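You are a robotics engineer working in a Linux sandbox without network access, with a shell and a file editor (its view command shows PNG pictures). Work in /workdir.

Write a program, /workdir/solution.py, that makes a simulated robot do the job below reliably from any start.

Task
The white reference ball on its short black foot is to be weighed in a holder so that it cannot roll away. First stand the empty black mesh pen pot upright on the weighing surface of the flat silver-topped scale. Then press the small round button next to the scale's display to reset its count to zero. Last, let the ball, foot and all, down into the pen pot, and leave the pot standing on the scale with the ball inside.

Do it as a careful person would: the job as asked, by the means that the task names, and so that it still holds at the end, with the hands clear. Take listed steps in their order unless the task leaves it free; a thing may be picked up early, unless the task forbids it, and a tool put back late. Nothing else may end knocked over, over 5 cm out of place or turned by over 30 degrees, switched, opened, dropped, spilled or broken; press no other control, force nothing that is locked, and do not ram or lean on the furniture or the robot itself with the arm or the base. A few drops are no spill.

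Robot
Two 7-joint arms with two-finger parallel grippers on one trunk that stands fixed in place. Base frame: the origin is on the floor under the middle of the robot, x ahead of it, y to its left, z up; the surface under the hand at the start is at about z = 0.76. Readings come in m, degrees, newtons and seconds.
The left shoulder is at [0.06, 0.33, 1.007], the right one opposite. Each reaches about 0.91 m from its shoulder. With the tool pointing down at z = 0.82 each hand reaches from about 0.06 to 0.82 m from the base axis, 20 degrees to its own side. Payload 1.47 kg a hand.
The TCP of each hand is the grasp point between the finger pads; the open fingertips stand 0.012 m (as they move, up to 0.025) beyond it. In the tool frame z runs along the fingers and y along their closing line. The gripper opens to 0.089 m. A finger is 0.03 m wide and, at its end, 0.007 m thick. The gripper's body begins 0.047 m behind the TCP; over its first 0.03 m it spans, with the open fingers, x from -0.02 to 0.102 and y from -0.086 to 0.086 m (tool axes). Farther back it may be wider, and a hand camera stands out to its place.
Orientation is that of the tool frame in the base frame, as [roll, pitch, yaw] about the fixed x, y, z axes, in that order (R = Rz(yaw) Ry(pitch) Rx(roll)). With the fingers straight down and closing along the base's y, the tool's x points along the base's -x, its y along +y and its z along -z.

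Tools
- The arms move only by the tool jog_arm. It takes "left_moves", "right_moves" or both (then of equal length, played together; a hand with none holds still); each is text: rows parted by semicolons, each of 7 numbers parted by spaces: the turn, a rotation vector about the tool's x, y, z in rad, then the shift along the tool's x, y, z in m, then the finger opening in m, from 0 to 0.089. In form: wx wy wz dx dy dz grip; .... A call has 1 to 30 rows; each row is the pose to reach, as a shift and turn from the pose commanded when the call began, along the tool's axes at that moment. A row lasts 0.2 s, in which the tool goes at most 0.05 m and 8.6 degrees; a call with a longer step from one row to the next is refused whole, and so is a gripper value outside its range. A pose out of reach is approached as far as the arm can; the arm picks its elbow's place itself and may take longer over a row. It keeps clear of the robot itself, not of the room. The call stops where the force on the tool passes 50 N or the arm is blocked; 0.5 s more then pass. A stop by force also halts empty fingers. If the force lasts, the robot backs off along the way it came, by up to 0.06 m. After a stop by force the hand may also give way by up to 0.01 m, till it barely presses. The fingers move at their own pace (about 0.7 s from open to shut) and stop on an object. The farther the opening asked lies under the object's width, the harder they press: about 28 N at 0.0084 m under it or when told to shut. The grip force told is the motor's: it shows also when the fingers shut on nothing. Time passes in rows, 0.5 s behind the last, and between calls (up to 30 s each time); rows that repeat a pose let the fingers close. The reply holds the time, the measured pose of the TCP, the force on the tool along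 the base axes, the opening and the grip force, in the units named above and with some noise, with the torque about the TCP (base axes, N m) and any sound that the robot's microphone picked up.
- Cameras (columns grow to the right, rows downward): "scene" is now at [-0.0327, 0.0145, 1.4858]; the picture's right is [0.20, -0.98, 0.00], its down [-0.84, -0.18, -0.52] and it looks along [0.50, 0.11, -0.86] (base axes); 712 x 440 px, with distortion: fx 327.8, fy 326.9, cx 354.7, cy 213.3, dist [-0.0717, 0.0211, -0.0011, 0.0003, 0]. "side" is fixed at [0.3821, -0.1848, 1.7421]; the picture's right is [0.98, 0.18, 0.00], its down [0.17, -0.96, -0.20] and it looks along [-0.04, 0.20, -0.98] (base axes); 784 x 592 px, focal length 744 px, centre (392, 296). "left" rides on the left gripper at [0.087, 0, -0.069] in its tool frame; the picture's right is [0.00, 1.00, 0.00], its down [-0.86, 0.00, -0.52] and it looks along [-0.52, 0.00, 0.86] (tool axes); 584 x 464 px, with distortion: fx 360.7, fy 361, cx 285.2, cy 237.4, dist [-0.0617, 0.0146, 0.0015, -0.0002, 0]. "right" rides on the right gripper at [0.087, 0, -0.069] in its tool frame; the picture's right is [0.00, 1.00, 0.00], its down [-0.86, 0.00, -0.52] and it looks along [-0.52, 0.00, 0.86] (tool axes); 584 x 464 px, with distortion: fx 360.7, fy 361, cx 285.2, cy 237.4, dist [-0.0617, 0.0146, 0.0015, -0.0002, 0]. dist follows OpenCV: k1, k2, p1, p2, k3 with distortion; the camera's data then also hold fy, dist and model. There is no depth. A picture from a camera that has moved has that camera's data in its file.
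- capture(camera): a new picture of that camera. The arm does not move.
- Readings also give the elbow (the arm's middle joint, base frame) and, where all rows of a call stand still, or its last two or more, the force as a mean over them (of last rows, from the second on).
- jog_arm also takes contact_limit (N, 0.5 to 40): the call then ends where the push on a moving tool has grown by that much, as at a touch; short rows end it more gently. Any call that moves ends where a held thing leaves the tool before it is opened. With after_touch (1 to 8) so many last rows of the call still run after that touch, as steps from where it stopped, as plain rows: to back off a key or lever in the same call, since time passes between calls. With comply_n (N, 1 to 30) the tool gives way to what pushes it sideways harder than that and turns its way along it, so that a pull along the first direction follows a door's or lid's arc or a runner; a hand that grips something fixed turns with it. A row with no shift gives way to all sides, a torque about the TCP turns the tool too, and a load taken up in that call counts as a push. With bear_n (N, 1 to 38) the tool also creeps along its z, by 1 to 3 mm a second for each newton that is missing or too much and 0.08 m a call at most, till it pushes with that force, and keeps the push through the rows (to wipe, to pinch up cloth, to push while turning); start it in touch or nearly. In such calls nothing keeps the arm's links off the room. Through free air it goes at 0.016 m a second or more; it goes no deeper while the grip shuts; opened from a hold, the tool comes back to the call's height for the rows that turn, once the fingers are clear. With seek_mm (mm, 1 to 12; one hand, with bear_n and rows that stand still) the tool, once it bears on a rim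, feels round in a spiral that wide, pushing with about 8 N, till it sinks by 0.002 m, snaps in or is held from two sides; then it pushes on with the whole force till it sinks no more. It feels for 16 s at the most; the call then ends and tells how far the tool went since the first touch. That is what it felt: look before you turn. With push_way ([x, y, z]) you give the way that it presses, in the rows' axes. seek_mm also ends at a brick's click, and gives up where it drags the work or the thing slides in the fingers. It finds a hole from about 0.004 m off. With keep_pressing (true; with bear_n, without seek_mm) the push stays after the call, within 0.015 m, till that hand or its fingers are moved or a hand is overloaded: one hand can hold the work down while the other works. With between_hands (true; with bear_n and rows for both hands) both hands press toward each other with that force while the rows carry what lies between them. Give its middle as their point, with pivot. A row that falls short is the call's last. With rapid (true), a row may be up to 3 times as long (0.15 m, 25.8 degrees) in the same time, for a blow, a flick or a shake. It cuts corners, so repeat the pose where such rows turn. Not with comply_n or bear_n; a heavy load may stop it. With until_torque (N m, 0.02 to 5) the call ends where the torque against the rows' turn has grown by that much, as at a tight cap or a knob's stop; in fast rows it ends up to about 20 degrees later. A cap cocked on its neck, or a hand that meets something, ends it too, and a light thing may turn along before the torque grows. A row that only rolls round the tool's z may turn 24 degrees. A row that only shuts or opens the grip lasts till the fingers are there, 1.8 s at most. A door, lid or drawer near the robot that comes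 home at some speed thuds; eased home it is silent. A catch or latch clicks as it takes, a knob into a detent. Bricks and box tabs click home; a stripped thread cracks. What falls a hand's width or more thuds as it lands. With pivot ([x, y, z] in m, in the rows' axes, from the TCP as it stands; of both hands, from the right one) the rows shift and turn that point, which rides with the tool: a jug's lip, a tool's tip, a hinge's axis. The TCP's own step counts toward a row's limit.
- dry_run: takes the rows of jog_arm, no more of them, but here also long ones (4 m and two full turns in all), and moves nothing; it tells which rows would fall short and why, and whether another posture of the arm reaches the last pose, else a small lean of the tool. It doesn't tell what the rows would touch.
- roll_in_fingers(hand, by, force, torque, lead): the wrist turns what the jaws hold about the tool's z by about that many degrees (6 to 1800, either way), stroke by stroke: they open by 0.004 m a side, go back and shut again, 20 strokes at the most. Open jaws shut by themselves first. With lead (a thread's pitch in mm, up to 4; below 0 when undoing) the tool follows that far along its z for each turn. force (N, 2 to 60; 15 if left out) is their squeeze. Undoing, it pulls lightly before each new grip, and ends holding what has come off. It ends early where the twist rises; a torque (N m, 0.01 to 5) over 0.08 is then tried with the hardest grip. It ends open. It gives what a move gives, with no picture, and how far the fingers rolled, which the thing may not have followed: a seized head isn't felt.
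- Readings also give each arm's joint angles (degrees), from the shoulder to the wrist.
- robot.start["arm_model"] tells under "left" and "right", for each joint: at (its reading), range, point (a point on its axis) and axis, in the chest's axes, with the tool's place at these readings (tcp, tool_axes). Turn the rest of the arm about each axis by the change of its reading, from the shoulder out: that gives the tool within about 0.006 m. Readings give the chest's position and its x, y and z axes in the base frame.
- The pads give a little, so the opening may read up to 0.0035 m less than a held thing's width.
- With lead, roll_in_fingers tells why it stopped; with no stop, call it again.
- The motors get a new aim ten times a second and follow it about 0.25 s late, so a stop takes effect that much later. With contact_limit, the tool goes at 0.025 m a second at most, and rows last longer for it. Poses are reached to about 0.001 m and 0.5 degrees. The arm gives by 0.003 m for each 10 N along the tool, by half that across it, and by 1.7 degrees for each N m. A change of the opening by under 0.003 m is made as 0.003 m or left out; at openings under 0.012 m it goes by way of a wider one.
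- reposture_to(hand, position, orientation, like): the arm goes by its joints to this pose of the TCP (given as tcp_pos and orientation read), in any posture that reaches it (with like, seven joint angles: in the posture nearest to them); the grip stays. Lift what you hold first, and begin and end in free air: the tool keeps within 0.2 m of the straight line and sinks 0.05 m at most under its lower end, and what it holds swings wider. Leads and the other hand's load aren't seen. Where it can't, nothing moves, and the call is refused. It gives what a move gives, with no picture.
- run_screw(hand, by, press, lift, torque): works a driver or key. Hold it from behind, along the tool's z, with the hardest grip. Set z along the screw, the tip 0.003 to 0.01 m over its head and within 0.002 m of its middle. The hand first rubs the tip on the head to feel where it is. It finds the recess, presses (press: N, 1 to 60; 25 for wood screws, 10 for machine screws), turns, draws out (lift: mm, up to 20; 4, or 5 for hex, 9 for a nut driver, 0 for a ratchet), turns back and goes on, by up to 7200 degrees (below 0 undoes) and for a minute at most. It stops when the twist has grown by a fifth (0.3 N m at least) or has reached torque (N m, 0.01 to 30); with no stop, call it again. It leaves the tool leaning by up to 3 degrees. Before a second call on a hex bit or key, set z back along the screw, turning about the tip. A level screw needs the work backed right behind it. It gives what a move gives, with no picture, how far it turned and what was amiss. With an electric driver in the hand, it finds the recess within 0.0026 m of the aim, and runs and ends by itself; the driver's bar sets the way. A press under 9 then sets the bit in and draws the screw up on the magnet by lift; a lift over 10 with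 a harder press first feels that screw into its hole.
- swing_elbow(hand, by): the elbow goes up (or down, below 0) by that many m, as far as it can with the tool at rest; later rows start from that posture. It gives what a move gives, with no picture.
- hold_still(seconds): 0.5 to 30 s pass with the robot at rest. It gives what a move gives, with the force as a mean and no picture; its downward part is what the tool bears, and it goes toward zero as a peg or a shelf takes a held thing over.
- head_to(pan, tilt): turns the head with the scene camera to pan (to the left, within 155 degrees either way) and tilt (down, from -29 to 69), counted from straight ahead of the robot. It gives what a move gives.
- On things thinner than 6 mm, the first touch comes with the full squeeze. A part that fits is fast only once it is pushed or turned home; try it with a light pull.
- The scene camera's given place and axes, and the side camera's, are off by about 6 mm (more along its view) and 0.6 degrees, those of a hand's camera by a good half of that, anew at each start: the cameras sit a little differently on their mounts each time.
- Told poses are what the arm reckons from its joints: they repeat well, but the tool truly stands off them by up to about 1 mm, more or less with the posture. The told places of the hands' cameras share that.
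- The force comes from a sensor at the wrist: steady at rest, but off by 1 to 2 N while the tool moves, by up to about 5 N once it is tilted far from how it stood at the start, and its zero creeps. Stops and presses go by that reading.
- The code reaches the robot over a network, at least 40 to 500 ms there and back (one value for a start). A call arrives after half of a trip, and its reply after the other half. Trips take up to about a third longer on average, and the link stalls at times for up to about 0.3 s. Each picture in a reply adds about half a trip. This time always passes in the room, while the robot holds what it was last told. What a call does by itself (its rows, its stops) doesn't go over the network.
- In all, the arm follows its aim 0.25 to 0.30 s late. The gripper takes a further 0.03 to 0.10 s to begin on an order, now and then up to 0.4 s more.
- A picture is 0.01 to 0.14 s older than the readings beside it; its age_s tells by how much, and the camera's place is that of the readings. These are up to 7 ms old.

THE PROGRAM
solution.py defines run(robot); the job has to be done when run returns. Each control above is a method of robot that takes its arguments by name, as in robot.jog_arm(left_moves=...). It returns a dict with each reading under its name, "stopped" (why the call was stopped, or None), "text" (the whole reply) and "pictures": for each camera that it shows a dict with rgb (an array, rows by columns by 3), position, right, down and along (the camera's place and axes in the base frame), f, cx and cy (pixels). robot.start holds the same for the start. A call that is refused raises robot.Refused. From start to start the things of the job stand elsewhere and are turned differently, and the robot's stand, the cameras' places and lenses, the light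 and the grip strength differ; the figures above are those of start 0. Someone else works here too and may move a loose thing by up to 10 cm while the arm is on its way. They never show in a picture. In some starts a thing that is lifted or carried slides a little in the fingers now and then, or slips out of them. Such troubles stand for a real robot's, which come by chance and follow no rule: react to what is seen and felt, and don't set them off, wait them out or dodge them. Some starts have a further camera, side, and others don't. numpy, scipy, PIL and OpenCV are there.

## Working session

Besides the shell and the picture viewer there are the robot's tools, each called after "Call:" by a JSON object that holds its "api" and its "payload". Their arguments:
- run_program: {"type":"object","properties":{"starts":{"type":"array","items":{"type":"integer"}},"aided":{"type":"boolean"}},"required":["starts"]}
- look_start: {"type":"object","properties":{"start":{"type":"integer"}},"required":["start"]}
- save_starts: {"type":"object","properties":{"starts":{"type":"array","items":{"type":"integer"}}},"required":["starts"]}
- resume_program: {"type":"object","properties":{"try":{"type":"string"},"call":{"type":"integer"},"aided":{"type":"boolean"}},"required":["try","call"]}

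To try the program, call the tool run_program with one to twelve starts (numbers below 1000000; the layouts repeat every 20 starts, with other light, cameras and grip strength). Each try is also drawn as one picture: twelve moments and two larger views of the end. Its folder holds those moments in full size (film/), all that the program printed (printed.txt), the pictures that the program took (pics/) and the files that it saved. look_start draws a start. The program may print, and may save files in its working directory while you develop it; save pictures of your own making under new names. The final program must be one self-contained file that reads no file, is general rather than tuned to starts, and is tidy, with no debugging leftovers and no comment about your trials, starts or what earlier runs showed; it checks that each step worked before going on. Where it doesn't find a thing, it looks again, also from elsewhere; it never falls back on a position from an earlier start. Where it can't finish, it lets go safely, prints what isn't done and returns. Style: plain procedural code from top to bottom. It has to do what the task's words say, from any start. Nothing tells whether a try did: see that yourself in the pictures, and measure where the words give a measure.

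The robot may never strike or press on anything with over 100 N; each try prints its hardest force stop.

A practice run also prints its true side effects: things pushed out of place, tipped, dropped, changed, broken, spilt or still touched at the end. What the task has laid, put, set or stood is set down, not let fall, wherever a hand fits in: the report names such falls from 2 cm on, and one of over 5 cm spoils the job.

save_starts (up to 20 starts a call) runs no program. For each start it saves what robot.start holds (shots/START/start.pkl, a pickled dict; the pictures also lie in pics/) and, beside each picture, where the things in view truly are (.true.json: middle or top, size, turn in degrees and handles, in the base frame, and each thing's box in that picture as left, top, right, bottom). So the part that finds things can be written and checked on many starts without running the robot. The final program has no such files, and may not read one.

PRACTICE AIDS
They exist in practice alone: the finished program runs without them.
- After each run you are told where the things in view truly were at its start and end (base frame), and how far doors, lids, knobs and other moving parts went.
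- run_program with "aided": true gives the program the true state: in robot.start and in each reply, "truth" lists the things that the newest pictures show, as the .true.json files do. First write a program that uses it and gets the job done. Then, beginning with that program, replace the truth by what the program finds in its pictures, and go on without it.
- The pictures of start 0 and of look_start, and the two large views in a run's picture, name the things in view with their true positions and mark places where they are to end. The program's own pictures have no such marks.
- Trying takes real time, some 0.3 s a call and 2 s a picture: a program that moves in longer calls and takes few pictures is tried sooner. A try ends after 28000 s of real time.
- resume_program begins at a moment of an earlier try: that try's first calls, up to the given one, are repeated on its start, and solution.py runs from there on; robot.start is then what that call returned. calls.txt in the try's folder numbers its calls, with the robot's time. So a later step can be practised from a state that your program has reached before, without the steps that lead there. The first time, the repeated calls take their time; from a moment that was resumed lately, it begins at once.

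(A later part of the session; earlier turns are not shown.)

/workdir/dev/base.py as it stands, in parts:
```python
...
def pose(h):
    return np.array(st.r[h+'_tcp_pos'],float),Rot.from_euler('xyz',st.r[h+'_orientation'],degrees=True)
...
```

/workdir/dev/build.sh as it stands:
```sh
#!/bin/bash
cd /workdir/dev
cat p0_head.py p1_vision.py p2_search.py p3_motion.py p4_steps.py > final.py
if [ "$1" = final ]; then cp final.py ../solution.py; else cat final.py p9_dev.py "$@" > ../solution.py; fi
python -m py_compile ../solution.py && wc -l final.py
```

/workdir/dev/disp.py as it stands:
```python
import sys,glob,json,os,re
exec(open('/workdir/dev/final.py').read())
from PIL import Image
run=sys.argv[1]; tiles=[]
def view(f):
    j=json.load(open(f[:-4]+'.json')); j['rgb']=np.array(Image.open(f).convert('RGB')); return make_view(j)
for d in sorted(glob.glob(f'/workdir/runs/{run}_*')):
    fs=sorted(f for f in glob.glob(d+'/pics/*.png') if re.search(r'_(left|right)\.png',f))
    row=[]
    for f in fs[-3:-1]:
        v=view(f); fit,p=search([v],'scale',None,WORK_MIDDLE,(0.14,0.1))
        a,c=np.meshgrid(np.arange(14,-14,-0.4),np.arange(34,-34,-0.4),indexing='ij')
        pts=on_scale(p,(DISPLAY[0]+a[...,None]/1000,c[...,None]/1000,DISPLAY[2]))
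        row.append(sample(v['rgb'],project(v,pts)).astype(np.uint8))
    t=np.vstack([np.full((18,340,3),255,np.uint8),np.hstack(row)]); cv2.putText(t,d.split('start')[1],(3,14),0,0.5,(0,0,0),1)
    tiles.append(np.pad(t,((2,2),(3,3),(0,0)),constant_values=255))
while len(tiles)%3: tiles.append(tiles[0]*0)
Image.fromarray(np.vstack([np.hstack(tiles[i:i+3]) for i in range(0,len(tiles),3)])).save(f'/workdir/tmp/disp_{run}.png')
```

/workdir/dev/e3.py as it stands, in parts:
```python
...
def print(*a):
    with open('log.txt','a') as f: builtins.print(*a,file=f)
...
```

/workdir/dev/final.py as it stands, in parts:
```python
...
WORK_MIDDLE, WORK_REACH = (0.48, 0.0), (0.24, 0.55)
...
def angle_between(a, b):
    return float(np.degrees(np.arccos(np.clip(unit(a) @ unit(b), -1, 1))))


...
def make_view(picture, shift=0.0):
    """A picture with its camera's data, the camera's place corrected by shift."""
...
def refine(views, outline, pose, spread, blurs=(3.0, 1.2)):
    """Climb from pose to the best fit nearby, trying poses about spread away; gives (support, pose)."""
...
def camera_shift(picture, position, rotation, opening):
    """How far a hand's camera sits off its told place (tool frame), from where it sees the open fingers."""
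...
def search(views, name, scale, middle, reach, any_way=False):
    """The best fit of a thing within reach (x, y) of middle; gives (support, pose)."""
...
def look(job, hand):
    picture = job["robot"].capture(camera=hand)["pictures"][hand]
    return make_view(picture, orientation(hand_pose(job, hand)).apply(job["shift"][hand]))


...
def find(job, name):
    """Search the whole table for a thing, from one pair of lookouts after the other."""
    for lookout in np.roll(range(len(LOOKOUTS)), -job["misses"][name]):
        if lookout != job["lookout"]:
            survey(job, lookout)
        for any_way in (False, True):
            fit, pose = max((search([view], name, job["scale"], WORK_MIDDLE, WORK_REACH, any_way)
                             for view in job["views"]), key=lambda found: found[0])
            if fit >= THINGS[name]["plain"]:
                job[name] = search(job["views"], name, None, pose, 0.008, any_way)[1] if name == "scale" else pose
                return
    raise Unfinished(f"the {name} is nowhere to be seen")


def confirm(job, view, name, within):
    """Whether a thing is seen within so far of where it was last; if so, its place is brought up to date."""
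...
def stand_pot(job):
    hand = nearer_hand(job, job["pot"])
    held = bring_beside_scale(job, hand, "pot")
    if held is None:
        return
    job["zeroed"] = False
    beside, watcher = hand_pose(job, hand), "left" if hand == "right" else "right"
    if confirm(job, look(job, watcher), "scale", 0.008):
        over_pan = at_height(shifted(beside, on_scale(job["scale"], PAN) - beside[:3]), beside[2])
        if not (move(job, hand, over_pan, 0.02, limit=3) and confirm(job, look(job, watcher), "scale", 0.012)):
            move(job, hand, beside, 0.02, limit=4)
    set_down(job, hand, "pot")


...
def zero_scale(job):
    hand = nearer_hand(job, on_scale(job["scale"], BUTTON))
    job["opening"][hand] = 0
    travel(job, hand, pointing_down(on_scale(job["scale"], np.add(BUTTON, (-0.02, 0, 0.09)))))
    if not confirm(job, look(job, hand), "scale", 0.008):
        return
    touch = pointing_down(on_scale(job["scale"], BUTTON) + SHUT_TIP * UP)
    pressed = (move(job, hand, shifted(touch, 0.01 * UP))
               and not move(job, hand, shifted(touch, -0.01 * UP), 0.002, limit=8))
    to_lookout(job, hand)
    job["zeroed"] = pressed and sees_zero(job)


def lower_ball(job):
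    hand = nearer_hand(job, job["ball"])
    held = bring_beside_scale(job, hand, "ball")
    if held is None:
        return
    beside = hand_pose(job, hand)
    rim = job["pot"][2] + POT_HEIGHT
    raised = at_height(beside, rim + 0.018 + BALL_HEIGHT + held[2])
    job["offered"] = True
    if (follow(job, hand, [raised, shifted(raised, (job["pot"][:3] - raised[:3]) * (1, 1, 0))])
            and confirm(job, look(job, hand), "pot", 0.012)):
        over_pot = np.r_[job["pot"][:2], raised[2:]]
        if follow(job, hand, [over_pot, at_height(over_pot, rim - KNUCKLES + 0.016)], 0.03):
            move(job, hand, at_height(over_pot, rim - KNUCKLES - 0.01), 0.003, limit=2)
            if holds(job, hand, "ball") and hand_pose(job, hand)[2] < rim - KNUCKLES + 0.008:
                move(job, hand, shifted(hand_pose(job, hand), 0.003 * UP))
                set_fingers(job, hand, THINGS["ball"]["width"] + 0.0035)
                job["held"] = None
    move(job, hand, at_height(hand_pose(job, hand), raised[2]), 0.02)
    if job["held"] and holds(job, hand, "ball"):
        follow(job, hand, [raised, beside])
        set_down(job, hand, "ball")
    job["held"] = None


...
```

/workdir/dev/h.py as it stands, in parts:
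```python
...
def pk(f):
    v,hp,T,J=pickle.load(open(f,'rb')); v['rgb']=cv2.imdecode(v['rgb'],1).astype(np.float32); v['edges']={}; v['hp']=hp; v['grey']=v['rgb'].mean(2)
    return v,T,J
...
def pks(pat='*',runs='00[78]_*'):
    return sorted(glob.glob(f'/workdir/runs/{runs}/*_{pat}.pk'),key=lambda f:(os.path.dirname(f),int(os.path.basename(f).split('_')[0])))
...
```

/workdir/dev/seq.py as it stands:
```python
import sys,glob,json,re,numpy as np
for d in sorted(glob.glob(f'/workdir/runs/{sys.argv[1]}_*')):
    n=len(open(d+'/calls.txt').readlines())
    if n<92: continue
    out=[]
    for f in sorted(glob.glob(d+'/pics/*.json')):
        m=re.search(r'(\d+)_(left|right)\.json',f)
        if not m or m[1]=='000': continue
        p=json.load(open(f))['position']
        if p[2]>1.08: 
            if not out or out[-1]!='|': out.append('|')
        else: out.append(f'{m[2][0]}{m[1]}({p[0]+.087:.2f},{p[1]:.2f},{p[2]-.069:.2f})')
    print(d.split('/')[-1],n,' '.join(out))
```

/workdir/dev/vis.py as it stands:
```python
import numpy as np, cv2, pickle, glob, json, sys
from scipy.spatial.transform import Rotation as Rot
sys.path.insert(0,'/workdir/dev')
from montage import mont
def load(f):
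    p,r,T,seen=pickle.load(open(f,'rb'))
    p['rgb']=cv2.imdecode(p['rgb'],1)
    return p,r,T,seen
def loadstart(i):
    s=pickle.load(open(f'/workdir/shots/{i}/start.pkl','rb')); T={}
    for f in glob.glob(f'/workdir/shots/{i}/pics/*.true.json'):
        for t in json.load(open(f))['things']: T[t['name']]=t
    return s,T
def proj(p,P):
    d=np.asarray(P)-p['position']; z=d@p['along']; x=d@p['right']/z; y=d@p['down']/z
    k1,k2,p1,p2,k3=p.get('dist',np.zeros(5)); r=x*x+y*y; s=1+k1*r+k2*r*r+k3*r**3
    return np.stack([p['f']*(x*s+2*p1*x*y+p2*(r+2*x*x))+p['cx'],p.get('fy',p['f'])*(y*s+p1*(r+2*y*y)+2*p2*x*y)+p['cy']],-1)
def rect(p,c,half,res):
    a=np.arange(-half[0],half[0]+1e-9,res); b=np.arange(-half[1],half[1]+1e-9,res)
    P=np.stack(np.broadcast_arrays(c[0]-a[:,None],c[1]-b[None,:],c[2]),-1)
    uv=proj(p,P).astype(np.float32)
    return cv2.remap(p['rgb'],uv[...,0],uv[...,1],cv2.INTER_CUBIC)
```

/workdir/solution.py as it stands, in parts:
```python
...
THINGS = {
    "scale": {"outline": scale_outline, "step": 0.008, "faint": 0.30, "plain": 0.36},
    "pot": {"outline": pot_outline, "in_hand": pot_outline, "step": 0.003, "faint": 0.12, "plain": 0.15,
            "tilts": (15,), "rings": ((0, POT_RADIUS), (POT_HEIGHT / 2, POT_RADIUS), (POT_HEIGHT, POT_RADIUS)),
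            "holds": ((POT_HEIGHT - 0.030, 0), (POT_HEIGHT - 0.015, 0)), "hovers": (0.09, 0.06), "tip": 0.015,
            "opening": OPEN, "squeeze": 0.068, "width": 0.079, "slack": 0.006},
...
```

View /workdir/tmp/disp_030.png

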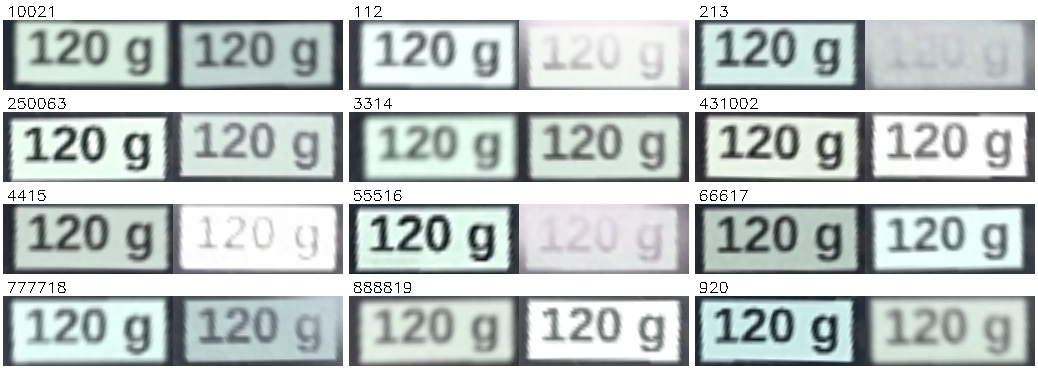

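Call:
{"api": "run_program", "payload": {"starts": [1504,27005,390006,847,61208,722229,9090,150511,505050,38383,940276,2748], "aided": false}}

```text
start 1504: the program ran to its end; ended at 134 s after 83 calls; force stops 0; side effects: none; picture: runs/031_start1504/film.png
truly, at the start (base frame, m): pen pot middle [0.417, -0.345, 0.809], turned 142.0 degrees; bench scale pan top [0.538, 0.0, 0.778], turned -90.0 degrees; bench scale tare button middle [0.434, -0.055, 0.779], slid to -0.0 (shut 0.0, open 0.002); reference sphere middle [0.403, 0.232, 0.789], turned -166.0 degrees; bench scale middle [0.52, 0.0, 0.769], turned -90.0 degrees
truly, at the end (base frame, m): pen pot middle [0.537, 0.002, 0.827], turned 142.0 degrees; bench scale pan top [0.538, 0.0, 0.778], turned -90.0 degrees; bench scale tare button middle [0.434, -0.055, 0.779], slid to -0.0 (shut 0.0, open 0.002); reference sphere middle [0.529, -0.01, 0.811], turned 137.0 degrees; bench scale middle [0.52, 0.0, 0.769], turned -90.0 degrees
truly, parts that move: bench scale tare button slides from 0 (shut) to 2 (open) mm: -0 at the start, -0 to 1.4 on the way, -0 at the end; scan button slides from 0 (shut) to 3 (open) mm: -0 at the start, -0 to -0 on the way, -0 at the end
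Done: the pot stands on the zeroed scale with the ball inside.

start 27005: the program ran to its end; ended at 163 s after 98 calls; force stops 0; side effects: none; picture: runs/031_start27005/film.png
truly, at the start (base frame, m): pen pot middle [0.461, -0.227, 0.809], turned -150.0 degrees; bench scale pan top [0.488, 0.05, 0.778], turned -90.0 degrees; bench scale tare button middle [0.384, -0.005, 0.779], slid to -0.0 (shut 0.0, open 0.002); reference sphere middle [0.336, 0.274, 0.789], turned 15.0 degrees; bench scale middle [0.47, 0.05, 0.769], turned -90.0 degrees
truly, at the end (base frame, m): pen pot middle [0.49, 0.049, 0.827], turned -150.0 degrees; bench scale pan top [0.488, 0.05, 0.778], turned -90.0 degrees; bench scale tare button middle [0.384, -0.005, 0.779], slid to -0.0 (shut 0.0, open 0.002); reference sphere middle [0.491, 0.046, 0.811], turned 13.0 degrees; bench scale middle [0.47, 0.05, 0.769], turned -90.0 degrees; broken bronze impeller middle [0.645, -0.18, 0.774], turned -90.0 degrees; nylon gear middle [0.65, -0.28, 0.773], turned -90.0 degrees
truly, parts that move: bench scale tare button slides from 0 (shut) to 2 (open) mm: -0 at the start, -0 to 1.5 on the way, -0 at the end; scan button slides from 0 (shut) to 3 (open) mm: -0 at the start, -0 to -0 on the way, -0 at the end
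Done: the pot stands on the zeroed scale with the ball inside.

start 390006: the program ran to its end; ended at 493 s after 377 calls; force stops 0; side effects: none; picture: runs/031_start390006/film.png
truly, at the start (base frame, m): pen pot middle [0.353, -0.245, 0.809], turned -139.0 degrees; bench scale pan top [0.488, -0.05, 0.778], turned -90.0 degrees; bench scale tare button middle [0.384, -0.105, 0.779], slid to -0.0 (shut 0.0, open 0.002); reference sphere middle [0.454, 0.208, 0.789], turned -112.0 degrees; bench scale middle [0.47, -0.05, 0.769], turned -90.0 degrees; broken bronze impeller middle [0.645, -0.28, 0.774], turned -90.0 degrees; cast bracket middle [0.65, -0.175, 0.785], turned -70.0 degrees; nylon gear middle [0.65, -0.38, 0.773], turned -90.0 degrees; target plate middle [0.71, 0.0, 0.764], turned -90.0 degrees
truly, at the end (base frame, m): pen pot middle [0.486, -0.045, 0.827], turned -135.0 degrees; bench scale pan top [0.488, -0.05, 0.778], turned -90.0 degrees; bench scale tare button middle [0.384, -0.105, 0.779], slid to -0.0 (shut 0.0, open 0.002); reference sphere middle [0.485, -0.047, 0.811], turned -111.0 degrees; bench scale middle [0.47, -0.05, 0.769], turned -90.0 degrees; cast bracket middle [0.65, -0.175, 0.785], turned -70.0 degrees; broken bronze impeller middle [0.645, -0.28, 0.774], turned -90.0 degrees
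truly, parts that move: bench scale tare button slides from 0 (shut) to 2 (open) mm: -0 at the start, -0 to 1.5 on the way, -0 at the end; scan button slides from 0 (shut) to 3 (open) mm: -0 at the start, -0 to -0 on the way, -0 at the end
Done: the pot stands on the zeroed scale with the ball inside.

start 847: the program ran to its end; ended at 125 s after 83 calls; force stops 0; side effects: none; picture: runs/031_start847/film.png
truly, at the start (base frame, m): pen pot middle [0.488, -0.149, 0.809], turned -144.0 degrees; bench scale pan top [0.588, 0.05, 0.778], turned -90.0 degrees; bench scale tare button middle [0.484, -0.005, 0.779], slid to -0.0 (shut 0.0, open 0.002); reference sphere middle [0.477, 0.276, 0.789], turned -114.0 degrees; bench scale middle [0.57, 0.05, 0.769], turned -90.0 degrees
truly, at the end (base frame, m): pen pot middle [0.586, 0.049, 0.827], turned -144.0 degrees; bench scale pan top [0.588, 0.05, 0.778], turned -90.0 degrees; bench scale tare button middle [0.484, -0.005, 0.779], slid to -0.0 (shut 0.0, open 0.002); reference sphere middle [0.586, 0.045, 0.811], turned -120.0 degrees; bench scale middle [0.57, 0.05, 0.769], turned -90.0 degrees
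truly, parts that move: bench scale tare button slides from 0 (shut) to 2 (open) mm: -0 at the start, -0 to 1.5 on the way, -0 at the end; scan button slides from 0 (shut) to 3 (open) mm: -0 at the start, -0 to -0 on the way, -0 at the end
Done: the pot stands on the zeroed scale with the ball inside.

start 61208: the program ran to its end; ended at 131 s after 83 calls; force stops 0; side effects: none; picture: runs/031_start61208/film.png
truly, at the start (base frame, m): pen pot middle [0.342, -0.381, 0.809], turned -133.0 degrees; bench scale pan top [0.488, -0.05, 0.778], turned -90.0 degrees; bench scale tare button middle [0.384, -0.105, 0.779], slid to -0.0 (shut 0.0, open 0.002); reference sphere middle [0.383, 0.102, 0.789], turned -61.0 degrees; bench scale middle [0.47, -0.05, 0.769], turned -90.0 degrees; broken bronze impeller middle [0.645, -0.28, 0.774], turned -90.0 degrees; nylon gear middle [0.65, -0.38, 0.773], turned -90.0 degrees
truly, at the end (base frame, m): pen pot middle [0.489, -0.048, 0.827], turned -133.0 degrees; bench scale pan top [0.488, -0.05, 0.778], turned -90.0 degrees; bench scale tare button middle [0.384, -0.105, 0.779], slid to -0.0 (shut 0.0, open 0.002); reference sphere middle [0.493, -0.046, 0.811], turned -59.0 degrees; bench scale middle [0.47, -0.05, 0.769], turned -90.0 degrees; cast bracket middle [0.65, -0.175, 0.785], turned -70.0 degrees; broken bronze impeller middle [0.645, -0.28, 0.774], turned -90.0 degrees
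truly, parts that move: bench scale tare button slides from 0 (shut) to 2 (open) mm: -0 at the start, -0 to 1.5 on the way, -0 at the end; scan button slides from 0 (shut) to 3 (open) mm: -0 at the start, -0 to -0 on the way, -0 at the end
Done: the pot stands on the zeroed scale with the ball inside.

start 722229: the program ran to its end; ended at 156 s after 95 calls; force stops 0; side effects: none; picture: runs/031_start722229/film.png
truly, at the start (base frame, m): pen pot middle [0.463, -0.272, 0.809], turned -91.0 degrees; bench scale pan top [0.488, 0.0, 0.778], turned -90.0 degrees; bench scale tare button middle [0.384, -0.055, 0.779], slid to -0.0 (shut 0.0, open 0.002); reference sphere middle [0.322, 0.168, 0.789], turned -100.0 degrees; bench scale middle [0.47, 0.0, 0.769], turned -90.0 degrees; nylon gear middle [0.65, -0.33, 0.773], turned -90.0 degrees; broken bronze impeller middle [0.645, -0.23, 0.774], turned -90.0 degrees; cast bracket middle [0.65, -0.125, 0.785], turned -70.0 degrees
truly, at the end (base frame, m): pen pot middle [0.487, -0.004, 0.827], turned -91.0 degrees; bench scale pan top [0.488, 0.0, 0.778], turned -90.0 degrees; bench scale tare button middle [0.384, -0.055, 0.779], slid to -0.0 (shut 0.0, open 0.002); reference sphere middle [0.486, -0.006, 0.811], turned -102.0 degrees; bench scale middle [0.47, 0.0, 0.769], turned -90.0 degrees; broken bronze impeller middle [0.645, -0.23, 0.774], turned -90.0 degrees; cast bracket middle [0.65, -0.125, 0.785], turned -70.0 degrees
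truly, parts that move: bench scale tare button slides from 0 (shut) to 2 (open) mm: -0 at the start, -0 to 1.5 on the way, -0 at the end; scan button slides from 0 (shut) to 3 (open) mm: -0 at the start, -0 to -0 on the way, -0 at the end
Done: the pot stands on the zeroed scale with the ball inside.

start 9090: the program ran to its end; ended at 147 s after 102 calls; force stops 0; side effects: none; picture: runs/031_start9090/film.png
truly, at the start (base frame, m): pen pot middle [0.602, -0.247, 0.809], turned -23.0 degrees; bench scale pan top [0.588, 0.0, 0.778], turned -90.0 degrees; bench scale tare button middle [0.484, -0.055, 0.779], slid to -0.0 (shut 0.0, open 0.002); reference sphere middle [0.615, 0.245, 0.789], turned -101.0 degrees; bench scale middle [0.57, 0.0, 0.769], turned -90.0 degrees
truly, at the end (base frame, m): pen pot middle [0.591, -0.007, 0.827], turned -23.0 degrees; bench scale pan top [0.588, 0.0, 0.778], turned -90.0 degrees; bench scale tare button middle [0.484, -0.055, 0.779], slid to -0.0 (shut 0.0, open 0.002); reference sphere middle [0.591, -0.01, 0.811], turned -100.0 degrees; bench scale middle [0.57, 0.0, 0.769], turned -90.0 degrees
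truly, parts that move: bench scale tare button slides from 0 (shut) to 2 (open) mm: -0 at the start, -0 to 1.4 on the way, -0 at the end; scan button slides from 0 (shut) to 3 (open) mm: -0 at the start, -0 to -0 on the way, -0 at the end
Done: the pot stands on the zeroed scale with the ball inside.

start 150511: the program ran to its end; ended at 139 s after 84 calls; force stops 0; side effects: none; picture: runs/031_start150511/film.png
truly, at the start (base frame, m): pen pot middle [0.434, -0.31, 0.809], turned -71.0 degrees; bench scale pan top [0.488, 0.0, 0.778], turned -90.0 degrees; bench scale tare button middle [0.384, -0.055, 0.779], slid to -0.0 (shut 0.0, open 0.002); reference sphere middle [0.362, 0.226, 0.789], turned -72.0 degrees; bench scale middle [0.47, 0.0, 0.769], turned -90.0 degrees; broken bronze impeller middle [0.645, -0.23, 0.774], turned -90.0 degrees; nylon gear middle [0.65, -0.33, 0.773], turned -90.0 degrees; cast bracket middle [0.65, -0.125, 0.785], turned -70.0 degrees; target plate middle [0.71, 0.05, 0.764], turned -90.0 degrees
truly, at the end (base frame, m): pen pot middle [0.489, 0.003, 0.827], turned -71.0 degrees; bench scale pan top [0.488, 0.0, 0.778], turned -90.0 degrees; bench scale tare button middle [0.384, -0.055, 0.779], slid to -0.0 (shut 0.0, open 0.002); reference sphere middle [0.485, 0.006, 0.811], turned -77.0 degrees; bench scale middle [0.47, 0.0, 0.769], turned -90.0 degrees; broken bronze impeller middle [0.645, -0.23, 0.774], turned -90.0 degrees; cast bracket middle [0.65, -0.125, 0.785], turned -70.0 degrees
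truly, parts that move: bench scale tare button slides from 0 (shut) to 2 (open) mm: -0 at the start, -0 to 1.5 on the way, -0 at the end; scan button slides from 0 (shut) to 3 (open) mm: -0 at the start, -0 to -0 on the way, -0 at the end
Done: the pot stands on the zeroed scale with the ball inside.

start 505050: the program ran to its end; ended at 170 s after 125 calls; force stops 0; side effects: none; picture: runs/031_start505050/film.png
truly, at the start (base frame, m): pen pot middle [0.602, -0.247, 0.809], turned -23.0 degrees; bench scale pan top [0.588, 0.0, 0.778], turned -90.0 degrees; bench scale tare button middle [0.484, -0.055, 0.779], slid to -0.0 (shut 0.0, open 0.002); reference sphere middle [0.615, 0.245, 0.789], turned -101.0 degrees; bench scale middle [0.57, 0.0, 0.769], turned -90.0 degrees
truly, at the end (base frame, m): pen pot middle [0.59, 0.003, 0.827], turned -21.0 degrees; bench scale pan top [0.588, 0.0, 0.778], turned -90.0 degrees; bench scale tare button middle [0.484, -0.055, 0.779], slid to -0.0 (shut 0.0, open 0.002); reference sphere middle [0.585, 0.004, 0.811], turned -80.0 degrees; bench scale middle [0.57, 0.0, 0.769], turned -90.0 degrees
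truly, parts that move: bench scale tare button slides from 0 (shut) to 2 (open) mm: -0 at the start, -0 to 1.4 on the way, -0 at the end; scan button slides from 0 (shut) to 3 (open) mm: -0 at the start, -0 to -0 on the way, -0 at the end
Done: the pot stands on the zeroed scale with the ball inside.

start 38383: the program ran to its end; ended at 164 s after 98 calls; force stops 0; side effects: none; picture: runs/031_start38383/film.png
truly, at the start (base frame, m): pen pot middle [0.404, -0.389, 0.809], turned 132.0 degrees; bench scale pan top [0.538, -0.05, 0.778], turned -90.0 degrees; bench scale tare button middle [0.434, -0.105, 0.779], slid to -0.0 (shut 0.0, open 0.002); reference sphere middle [0.553, 0.321, 0.789], turned 37.0 degrees; bench scale middle [0.52, -0.05, 0.769], turned -90.0 degrees
truly, at the end (base frame, m): pen pot middle [0.537, -0.047, 0.827], turned 131.0 degrees; bench scale pan top [0.538, -0.05, 0.778], turned -90.0 degrees; bench scale tare button middle [0.434, -0.105, 0.779], slid to -0.0 (shut 0.0, open 0.002); reference sphere middle [0.538, -0.05, 0.811], turned 33.0 degrees; bench scale middle [0.52, -0.05, 0.769], turned -90.0 degrees
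truly, parts that move: bench scale tare button slides from 0 (shut) to 2 (open) mm: -0 at the start, -0 to 1.5 on the way, -0 at the end; scan button slides from 0 (shut) to 3 (open) mm: -0 at the start, -0 to -0 on the way, -0 at the end
Done: the pot stands on the zeroed scale with the ball inside.

start 940276: the program ran to its end; ended at 166 s after 89 calls; force stops 0; side effects: none; picture: runs/031_start940276/film.png
truly, at the start (base frame, m): pen pot middle [0.59, -0.33, 0.809], turned 126.0 degrees; bench scale pan top [0.588, -0.05, 0.778], turned -90.0 degrees; bench scale tare button middle [0.484, -0.105, 0.779], slid to -0.0 (shut 0.0, open 0.002); reference sphere middle [0.506, 0.079, 0.789], turned -38.0 degrees; bench scale middle [0.57, -0.05, 0.769], turned -90.0 degrees
truly, at the end (base frame, m): pen pot middle [0.586, -0.047, 0.827], turned 129.0 degrees; bench scale pan top [0.588, -0.05, 0.778], turned -90.0 degrees; bench scale tare button middle [0.484, -0.105, 0.779], slid to -0.0 (shut 0.0, open 0.002); reference sphere middle [0.586, -0.048, 0.811], turned -33.0 degrees; bench scale middle [0.57, -0.05, 0.769], turned -90.0 degrees
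truly, parts that move: bench scale tare button slides from 0 (shut) to 2 (open) mm: -0 at the start, -0 to 1.6 on the way, -0 at the end; scan button slides from 0 (shut) to 3 (open) mm: -0 at the start, -0 to -0 on the way, -0 at the end
Done: the pot stands on the zeroed scale with the ball inside.

start 2748: the program ran to its end; ended at 147 s after 97 calls; force stops 0; side effects: none; picture: runs/031_start2748/film.png
truly, at the start (base frame, m): pen pot middle [0.342, -0.381, 0.809], turned -133.0 degrees; bench scale pan top [0.488, -0.05, 0.778], turned -90.0 degrees; bench scale tare button middle [0.384, -0.105, 0.779], slid to -0.0 (shut 0.0, open 0.002); reference sphere middle [0.383, 0.102, 0.789], turned -61.0 degrees; bench scale middle [0.47, -0.05, 0.769], turned -90.0 degrees; nylon gear middle [0.65, -0.38, 0.773], turned -90.0 degrees; broken bronze impeller middle [0.645, -0.28, 0.774], turned -90.0 degrees
truly, at the end (base frame, m): pen pot middle [0.487, -0.047, 0.827], turned -130.0 degrees; bench scale pan top [0.488, -0.05, 0.778], turned -90.0 degrees; bench scale tare button middle [0.384, -0.105, 0.779], slid to -0.0 (shut 0.0, open 0.002); reference sphere middle [0.489, -0.044, 0.811], turned -57.0 degrees; bench scale middle [0.47, -0.05, 0.769], turned -90.0 degrees; cast bracket middle [0.65, -0.175, 0.785], turned -70.0 degrees; broken bronze impeller middle [0.645, -0.28, 0.774], turned -90.0 degrees
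truly, parts that move: bench scale tare button slides from 0 (shut) to 2 (open) mm: -0 at the start, -0 to 1.5 on the way, -0 at the end; scan button slides from 0 (shut) to 3 (open) mm: -0 at the start, -0 to -0 on the way, -0 at the end
Done: the pot stands on the zeroed scale with the ball inside.
```

```bash
cd /workdir; python dev/seq.py 031 | sed -e 's/,0\.96)/)/g' | cut -c1-2600; python dev/disp.py 031
```

```text
031_start27005 98 | r015(0.42,-0.27) r017(0.42,-0.18) r022(0.46,-0.23,0.92) | r030(0.47,-0.29) r032(0.47,-0.20) r037(0.51,-0.24,0.92) r039(0.51,-0.24,0.89) r044(0.51,-0.24,0.83) r050(0.49,-0.10,0.86) | r067(0.36,-0.01,0.87) l075(0.38,0.22,0.98) | l082(0.30,0.32) l084(0.30,0.23) l089(0.33,0.27,0.89) l091(0.34,0.27,0.86) l096(0.33,0.27,0.82) l100(0.49,0.20,0.85) l104(0.49,0.05,0.95) | l119(0.53,0.05,0.98)
031_start2748 97 | r013(0.30,-0.42) r015(0.30,-0.33) r019(0.34,-0.38,0.92) r022(0.34,-0.38,0.89) | r029(0.37,-0.40) r031(0.37,-0.31) r035(0.41,-0.35,0.92) r038(0.41,-0.36,0.89) r043(0.41,-0.36,0.83) r047(0.49,-0.20,0.86) | r064(0.36,-0.10,0.87) l071(0.38,0.12,0.98) | l078(0.34,0.15) l080(0.34,0.06) l084(0.38,0.10,0.89) l087(0.38,0.10,0.86) l091(0.38,0.10,0.82) l096(0.49,0.10,0.85) l099(0.49,-0.04) | l113(0.53,-0.05,0.99)
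031_start38383 98 | r013(0.36,-0.43) r015(0.37,-0.34) r020(0.40,-0.39,0.92) | r027(0.43,-0.41) r029(0.43,-0.32) r034(0.47,-0.36,0.92) r036(0.47,-0.36,0.89) r041(0.48,-0.36,0.83) r046(0.54,-0.20,0.86) | r064(0.41,-0.11,0.87) l072(0.43,0.12,0.98) | l078(0.51,0.37) l080(0.51,0.27) l085(0.55,0.32,0.89) l087(0.55,0.32,0.86) l092(0.55,0.32,0.82) l097(0.54,0.10,0.85) l101(0.54,-0.05,0.95) | l117(0.58,-0.05,0.98)
031_start390006 377 | r013(0.31,-0.29) r015(0.31,-0.20) r019(0.35,-0.25,0.92) r022(0.35,-0.24,0.89) r027(0.35,-0.25,0.83) r031(0.49,-0.20,0.86) | r043(0.43,-0.25) r045(0.44,-0.16) r049(0.47,-0.21,0.92) r052(0.48,-0.21,0.89) r057(0.47,-0.21,0.83) r061(0.49,-0.20,0.86) | r074(0.45,-0.25) r076(0.45,-0.16) r081(0.49,-0.21,0.92) r083(0.49,-0.21,0.89) r088(0.49,-0.21,0.83) r092(0.49,-0.20,0.86) | r105(0.45,-0.25) r107(0.45,-0.16) r111(0.49,-0.21,0.92) r114(0.49,-0.21,0.89) | r121(0.42,-0.30) r123(0.41,-0.21) r127(0.46,-0.25,0.92) r129(0.46,-0.25,0.89) r134(0.46,-0.25,0.83) r138(0.49,-0.21,0.86) | r150(0.45,-0.25) r153(0.45,-0.16) r157(0.49,-0.21,0.92) r159(0.49,-0.21,0.89) r164(0.49,-0.21,0.83) r168(0.49,-0.21,0.86) | r180(0.45,-0.25) r182(0.45,-0.16) r186(0.49,-0.21,0.92) r188(0.49,-0.21,0.89) r193(0.49,-0.21,0.83) r197(0.49,-0.21,0.86) | r207(0.45,-0.25) r209(0.45,-0.16) r213(0.49,-0.21,0.92) r215(0.49,-0.21,0.89) r220(0.49,-0.21,0.83) r223(0.49,-0.21,0.86) | r233(0.45,-0.26) r235(0.45,-0.16) r239(0.49,-0.21,0.92) r241(0.49,-0.21,0.89) r245(0.49,-0.21,0.83) r249(0.49,-0.21,0.86) | r261(0.45,-0.25) r263(0.45,-0.16) r267(0.49,-0.21,0.92) r269(0.49,-0.21,0.89) r273(0.49,-0.21,0.83) r277(0.49,-0.21,0.86) | r288(0.45,-0.25) r290(0.45,-0.16) r295(0.49,-0.21,0.92) r297(0.49,-0.21,0.89) r301(0.49,-0.21,0.83) r304(0.49,-0.21,0.86) | r315(0.45,-0.25) r317(0.45,-0.16) r321(0.49,-0.21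,0.92) r323(0.49,-0.21,0.89) r328(0.49,-0.21,0.83) r331(0.49,-0.21,0.86) | r341(0.45,-0.25) r344(0.45,-0.16) r348(0.49,-0.21,0.92) r350(0.49,-0.21,0.89) r354(0.49,-0.21,0.83) r358(0.49,-0.20,0.86) | r372(0.36,-0.11,0.87) l379(0.38,0.12,0.98) | l384(0.41,0.26) l386(0.41,0.16) l390(0.45,0.21,0.88) l392(0.45,0.21,0.86) l397(0.45,0.21,0.82) l401(0.49,0.10,0.85) l404(0.48,-0.05,0.95) | l417(0.52,-0.05,0.99)
031_start505050 125 | r013(0.56,-0.29) r015(0.56,-0.20) r019(0.60,-0.25,0.92) | r027(0.51,-0.35) r029(0.51,-0.26) r034(0.55,-0.30,0.92) r036(0.55,-0.30,0.89) r041(0.55,-0.30,0.83) r045(0.59,-0.15,0.86) | r059(0.55,-0.19) r061(0.55,-0.10) r066(0.59,-0.15,0.92) r068(0.59,-0.15,0.89) r073(0.59,-0.15,0.83) r077(0.59,-0.15,0.86) | r094(0.47,-0.05,0.87) l101(0.48,0.17,0.98) | l107(0.57,0.29) l109(0.57,0.20) l113(0.61,0.24,0.89) l115(0.62,0.24,0.86) l120(0.61,0.24,0.82) l126(0.59,0.15,0.85) l129(0.59,0.01,0.95) | l143(0.63,0.01,0.99)
031_start722229 95 | r013(0.42,-0.32) r015(0.42,-0.23) r020(0.46,-0.27,0.92) | r027(0.35,-0.29) r029(0.35,-0.20) r034(0.39,-0.24,0.92) r036(0.39,-0.24,0.89) r041(0.39,-0.24,0.83) r046(0.49,-0.15,0.86) | r062(0.36,-0.06,0.87) l070(0.38,0.17,0.98) | l076(0.28,0.21) l078(0.28,0.12) l082(0.32,0.17,0.89) l085(0.32,0.17,0.86) l090(0.32,0.17,0.82) l094(0.49,0.15,0.85) l098(0.49,-0.00) | l112(0.52,-0.01,0.99)
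031_start9090 102 | r013(0.56,-0.29) r015(0.56,-0.20) r019(0.60,-0.25,0.92) r022(0.60,-0.25,0.89) r027(0.60,-0.25,0.83) r032(0.59,-0.15,0.86) | r049(0.47,-0.06,0.87) l056(0.48,0.17,0.98) | l064(0.58,0.29) l066(0.58,0.20) l070(0.62,0.24,0.88) l073(0.62,0.24,0.86) | l081(0.50,0.23) l083(0.50,0.14) l088(0.54,0.19,0.89) l090(0.54,0.19,0.86) l095(0.54,0.19,0.82) l099(0.59,0.15,0.85) l102(0.59,-0.01) | l118(0.63,-0.01,0.99)
```

View /workdir/tmp/disp_031.png

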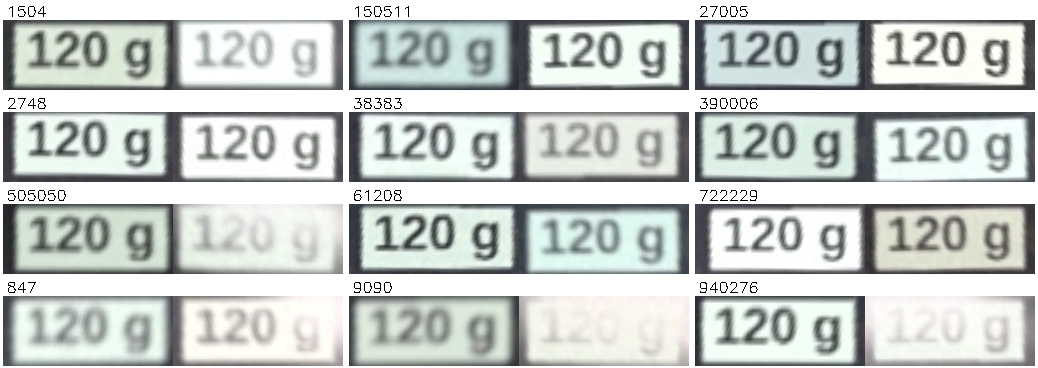

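```bash
cd /workdir; ls runs/031_start390006/pics | grep png | sed 's/.png//;s/_right/r/;s/_left/l/' | tr '\n' ' ' | cut -c1-900; cat > dev/r390.py <<'E'
import sys,glob,json,os,re
exec(open('/workdir/dev/final.py').read())
from PIL import Image
np.set_printoptions(precision=4,suppress=True,linewidth=200)
d='/workdir/runs/031_start390006/pics/'
def pic(n):
    j=json.load(open(d+n+'.json')); j['rgb']=np.array(Image.open(d+n+'.png').convert('RGB')); return j
print(pic('027_right').keys())
ims=[pic(n)['rgb'] for n in ('193_right','197_right','220_right','223_right')]
Image.fromarray(np.vstack([np.hstack(ims[:2]),np.hstack(ims[2:])])).resize((876,696)).save('/workdir/tmp/r390.png')
E
python dev/r390.py
```

```text
000l 000r 000_scene 000_side 006l 008r 009l 010r 013r 015r 019r 022r 027r 031r 039l 040r 043r 045r 049r 052r 057r 061r 062l 070l 071r 074r 076r 081r 083r 088r 092r 093l 101l 102r 105r 107r 111r 114r 117l 118r 121r 123r 127r 129r 134r 138r 139l 147l 148r 150r 153r 157r 159r 164r 168r 169l 176l 177r 180r 182r 186r 188r 193r 197r 203l 204r 207r 209r 213r 215r 220r 223r 229l 230r 233r 235r 239r 241r 245r 249r 250l 257l 258r 261r 263r 267r 269r 273r 277r 278l 285l 286r 288r 290r 295r 297r 301r 304r 305l 312l 313r 315r 317r 321r 323r 328r 331r 332l 338l 339r 341r 344r 348r 350r 354r 358r 359l 362l 368l 369r 372r 379l 381l 382r 384l 386l 390l 392l 397l 401l 404l 412l 413r 417l 
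dict_keys(['position', 'right', 'down', 'along', 'f', 'cx', 'cy', 'fy', 'dist', 'model', 'age_s', 'rgb'])
```

View /workdir/tmp/r390.png

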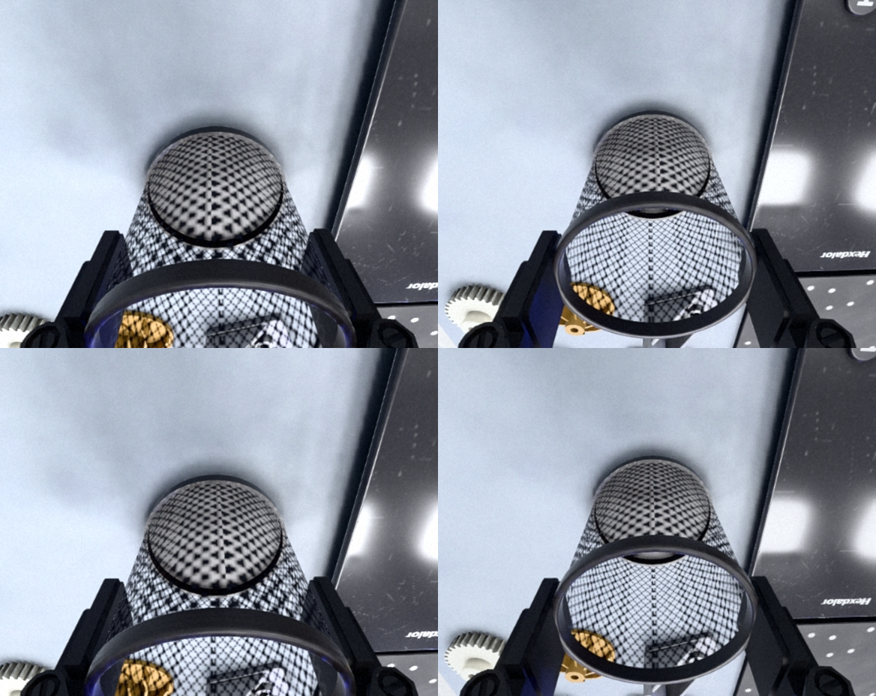

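```bash
cd /workdir; cat > dev/r390.py <<'E'
import sys,glob,json,os,re
exec(open('/workdir/dev/final.py').read())
from PIL import Image
np.set_printoptions(precision=4,suppress=True,linewidth=200)
d='/workdir/runs/031_start390006/pics/'
def pic(n):
    j=json.load(open(d+n+'.json')); j['rgb']=np.array(Image.open(d+n+'.png').convert('RGB')); return j
def tool(p):
    C=np.array([[0,1,0],[-.857,0,-.515],[-.515,0,.857]]); A=np.array([p['right'],p['down'],p['along']])
    R=Rotation.from_matrix(A.T@C); return np.array(p['position'])-R.apply([.087,0,-.069]),R
sh={}
for h,n in (('left','006_left'),('right','008_right')):
    p=pic(n); t,R=tool(p); f,s=camera_shift(p,t,R,0.0887); sh[h]=s; print(h,f,s)
def view(n):
    p=pic(n); return make_view(p,tool(p)[1].apply(sh[n[4:]]))
true=np.array([.47,-.05,.778])
for a,b,c in (('039_left','040_right','062_left'),('070_left','071_right','093_left'),('229_left','230_right','250_left'),('338_left','339_right','359_left')):
    vs=[view(a),view(b)]
    r=[search([v],'scale',None,true,0.03) for v in vs]
    f,p=search(vs,'scale',None,max(r,key=lambda x:x[0])[1],0.008)
    f2,p2=refine([view(c)],scale_outline,p,(0.004,0.004,0,0,0,0),(5.0,1.2))
    print([(round(x[0],2),((x[1][:3]-true)*1000).round(1)[:2]) for x in r],'both',round(f,2),((p[:3]-true)*1000).round(1)[:2],'confirm',round(f2,2),((p2-p)*1000).round(1)[:2])
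E
python dev/r390.py
```

```text
left 0.7235134938339419 [-0.0047  0.0014  0.0058]
right 0.7636180425404128 [ 0.0029 -0.0013  0.0008]
[(np.float64(0.49), array([0.8, 3.5])), (np.float64(0.62), array([ 0.7, -5.4]))] both 0.41 [ 0.8 -5.5] confirm 0.47 [0.1 9.3]
[(np.float64(0.49), array([0.5, 3.8])), (np.float64(0.65), array([ 1.1, -5.3]))] both 0.43 [ 0.8 -5.1] confirm 0.47 [-0.   8.8]
[(np.float64(0.48), array([0.9, 3.5])), (np.float64(0.63), array([ 0.1, -5.3]))] both 0.41 [ 0.5 -2.8] confirm 0.48 [0.2 6.4]
[(np.float64(0.47), array([0.8, 3.8])), (np.float64(0.62), array([ 1.7, -5.3]))] both 0.41 [ 1.2 -2.1] confirm 0.47 [-1.1  5.8]
```

```bash
cd /workdir; cp solution.py tmp/solution_v030.py; cat > dev/cv.py <<'E'
exec(open('/workdir/dev/h.py').read())
rng=np.random.default_rng(1)
for who,name in (('stand_pot_left','scale'),('zero_scale_*','scale'),('sees_zero_*','scale'),('lower_ball_left','pot')):
    fs=pks(who,'018_*')+pks(who,'029_*'); fs=fs[::2] if len(fs)>30 else fs
    res={}
    for f in fs:
        v,T,J=pk(f); o=THINGS[name]['outline']
        f0,p0=refine([v],o,J[name],(0.004,0.004,0,0,0,0),(5.0,1.2))
        for off in (0.003,0.008,0.013):
            for k in range(2):
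                a=rng.uniform(0,6.3); p=p0+np.r_[off*np.cos(a),off*np.sin(a),0,0,0,0]
                for sp in (0.004,0.006,0.008):
                    f1,p1=refine([v],o,p,(sp,sp,0,0,0,0),(5.0,1.2))
                    e=np.linalg.norm(p1-p0)
                    res.setdefault((off,sp),[]).append(0 if f1<THINGS[name]['faint'] else 1 if e<0.0025 else 2)
    print(who,len(fs),'(refused, right, wrong-but-accepted)')
    for off in (0.003,0.008,0.013): print('  off',off,[(sp,np.bincount(res[off,sp],minlength=3).tolist()) for sp in (0.004,0.006,0.008)])
E
timeout 560 python dev/cv.py
```

```text
stand_pot_left 24 (refused, right, wrong-but-accepted)
  off 0.003 [(0.004, [0, 48, 0]), (0.006, [0, 48, 0]), (0.008, [0, 48, 0])]
  off 0.008 [(0.004, [0, 48, 0]), (0.006, [0, 48, 0]), (0.008, [0, 48, 0])]
  off 0.013 [(0.004, [0, 48, 0]), (0.006, [0, 48, 0]), (0.008, [0, 48, 0])]
zero_scale_* 24 (refused, right, wrong-but-accepted)
  off 0.003 [(0.004, [0, 48, 0]), (0.006, [0, 48, 0]), (0.008, [0, 48, 0])]
  off 0.008 [(0.004, [0, 48, 0]), (0.006, [0, 48, 0]), (0.008, [0, 48, 0])]
  off 0.013 [(0.004, [0, 48, 0]), (0.006, [0, 48, 0]), (0.008, [0, 48, 0])]
sees_zero_* 24 (refused, right, wrong-but-accepted)
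  off 0.003 [(0.004, [0, 48, 0]), (0.006, [0, 48, 0]), (0.008, [0, 48, 0])]
  off 0.008 [(0.004, [0, 48, 0]), (0.006, [0, 48, 0]), (0.008, [0, 48, 0])]
  off 0.013 [(0.004, [0, 48, 0]), (0.006, [0, 48, 0]), (0.008, [0, 48, 0])]
lower_ball_left 24 (refused, right, wrong-but-accepted)
  off 0.003 [(0.004, [0, 48, 0]), (0.006, [0, 48, 0]), (0.008, [0, 48, 0])]
  off 0.008 [(0.004, [0, 48, 0]), (0.006, [0, 48, 0]), (0.008, [0, 48, 0])]
  off 0.013 [(0.004, [1, 47, 0]), (0.006, [0, 48, 0]), (0.008, [0, 48, 0])]
```

```bash
cd /workdir/dev && python - <<'E'
s=open('p4_steps.py').read()
def rep(a,b):
    global s
    assert s.count(a)==1,a
    s=s.replace(a,b)
rep('''    """Search the whole table for a thing, from one pair of lookouts after the other."""
''','''    """Search the whole table for a thing, from one pair of lookouts after the other.

    Each camera errs by some millimetres its own way, so where both show the thing the mean counts.
    """
''')
rep('''            fit, pose = max((search([view], name, job["scale"], WORK_MIDDLE, WORK_REACH, any_way)
                             for view in job["views"]), key=lambda found: found[0])
            if fit >= THINGS[name]["plain"]:
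                job[name] = search(job["views"], name, None, pose, 0.008, any_way)[1] if name == "scale" else pose
                return
''','''            fits = [search([view], name, job["scale"], WORK_MIDDLE, WORK_REACH, any_way) for view in job["views"]]
            poses = [pose for fit, pose in sorted(fits, key=lambda found: -found[0]) if fit >= THINGS[name]["plain"]]
            if poses:
                job[name] = np.mean([pose for pose in poses if np.linalg.norm(pose[:3] - poses[0][:3]) < 0.025
                                     and angle_between(pose[3:], poses[0][3:]) < 5], axis=0)
                return
''')
rep('''    if confirm(job, look(job, watcher), "scale", 0.008):''','''    if confirm(job, look(job, watcher), "scale", 0.02):''')
rep('''    if not confirm(job, look(job, hand), "scale", 0.008):''','''    if not confirm(job, look(job, hand), "scale", 0.02):''')
rep('''confirm(job, look(job, hand), "pot", 0.012)''','''confirm(job, look(job, hand), "pot", 0.016)''')
open('p4_steps.py','w').write(s)
E
./build.sh; grep -n "confirm(job" final.py; awk 'length>120' final.py | wc -l
```

```text
906 final.py
649:def confirm(job, view, name, within):
757:        if not (arrived and confirm(job, look(job, hand), name, within)):
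805:    if confirm(job, look(job, watcher), "scale", 0.02):
807:        if not (move(job, hand, over_pan, 0.02, limit=3) and confirm(job, look(job, watcher), "scale", 0.012)):
817:        if confirm(job, view, "scale", 0.02) and display_shows_zero(view, job["scale"]):
827:    if not confirm(job, look(job, hand), "scale", 0.02):
846:            and confirm(job, look(job, hand), "pot", 0.016)):
0
```

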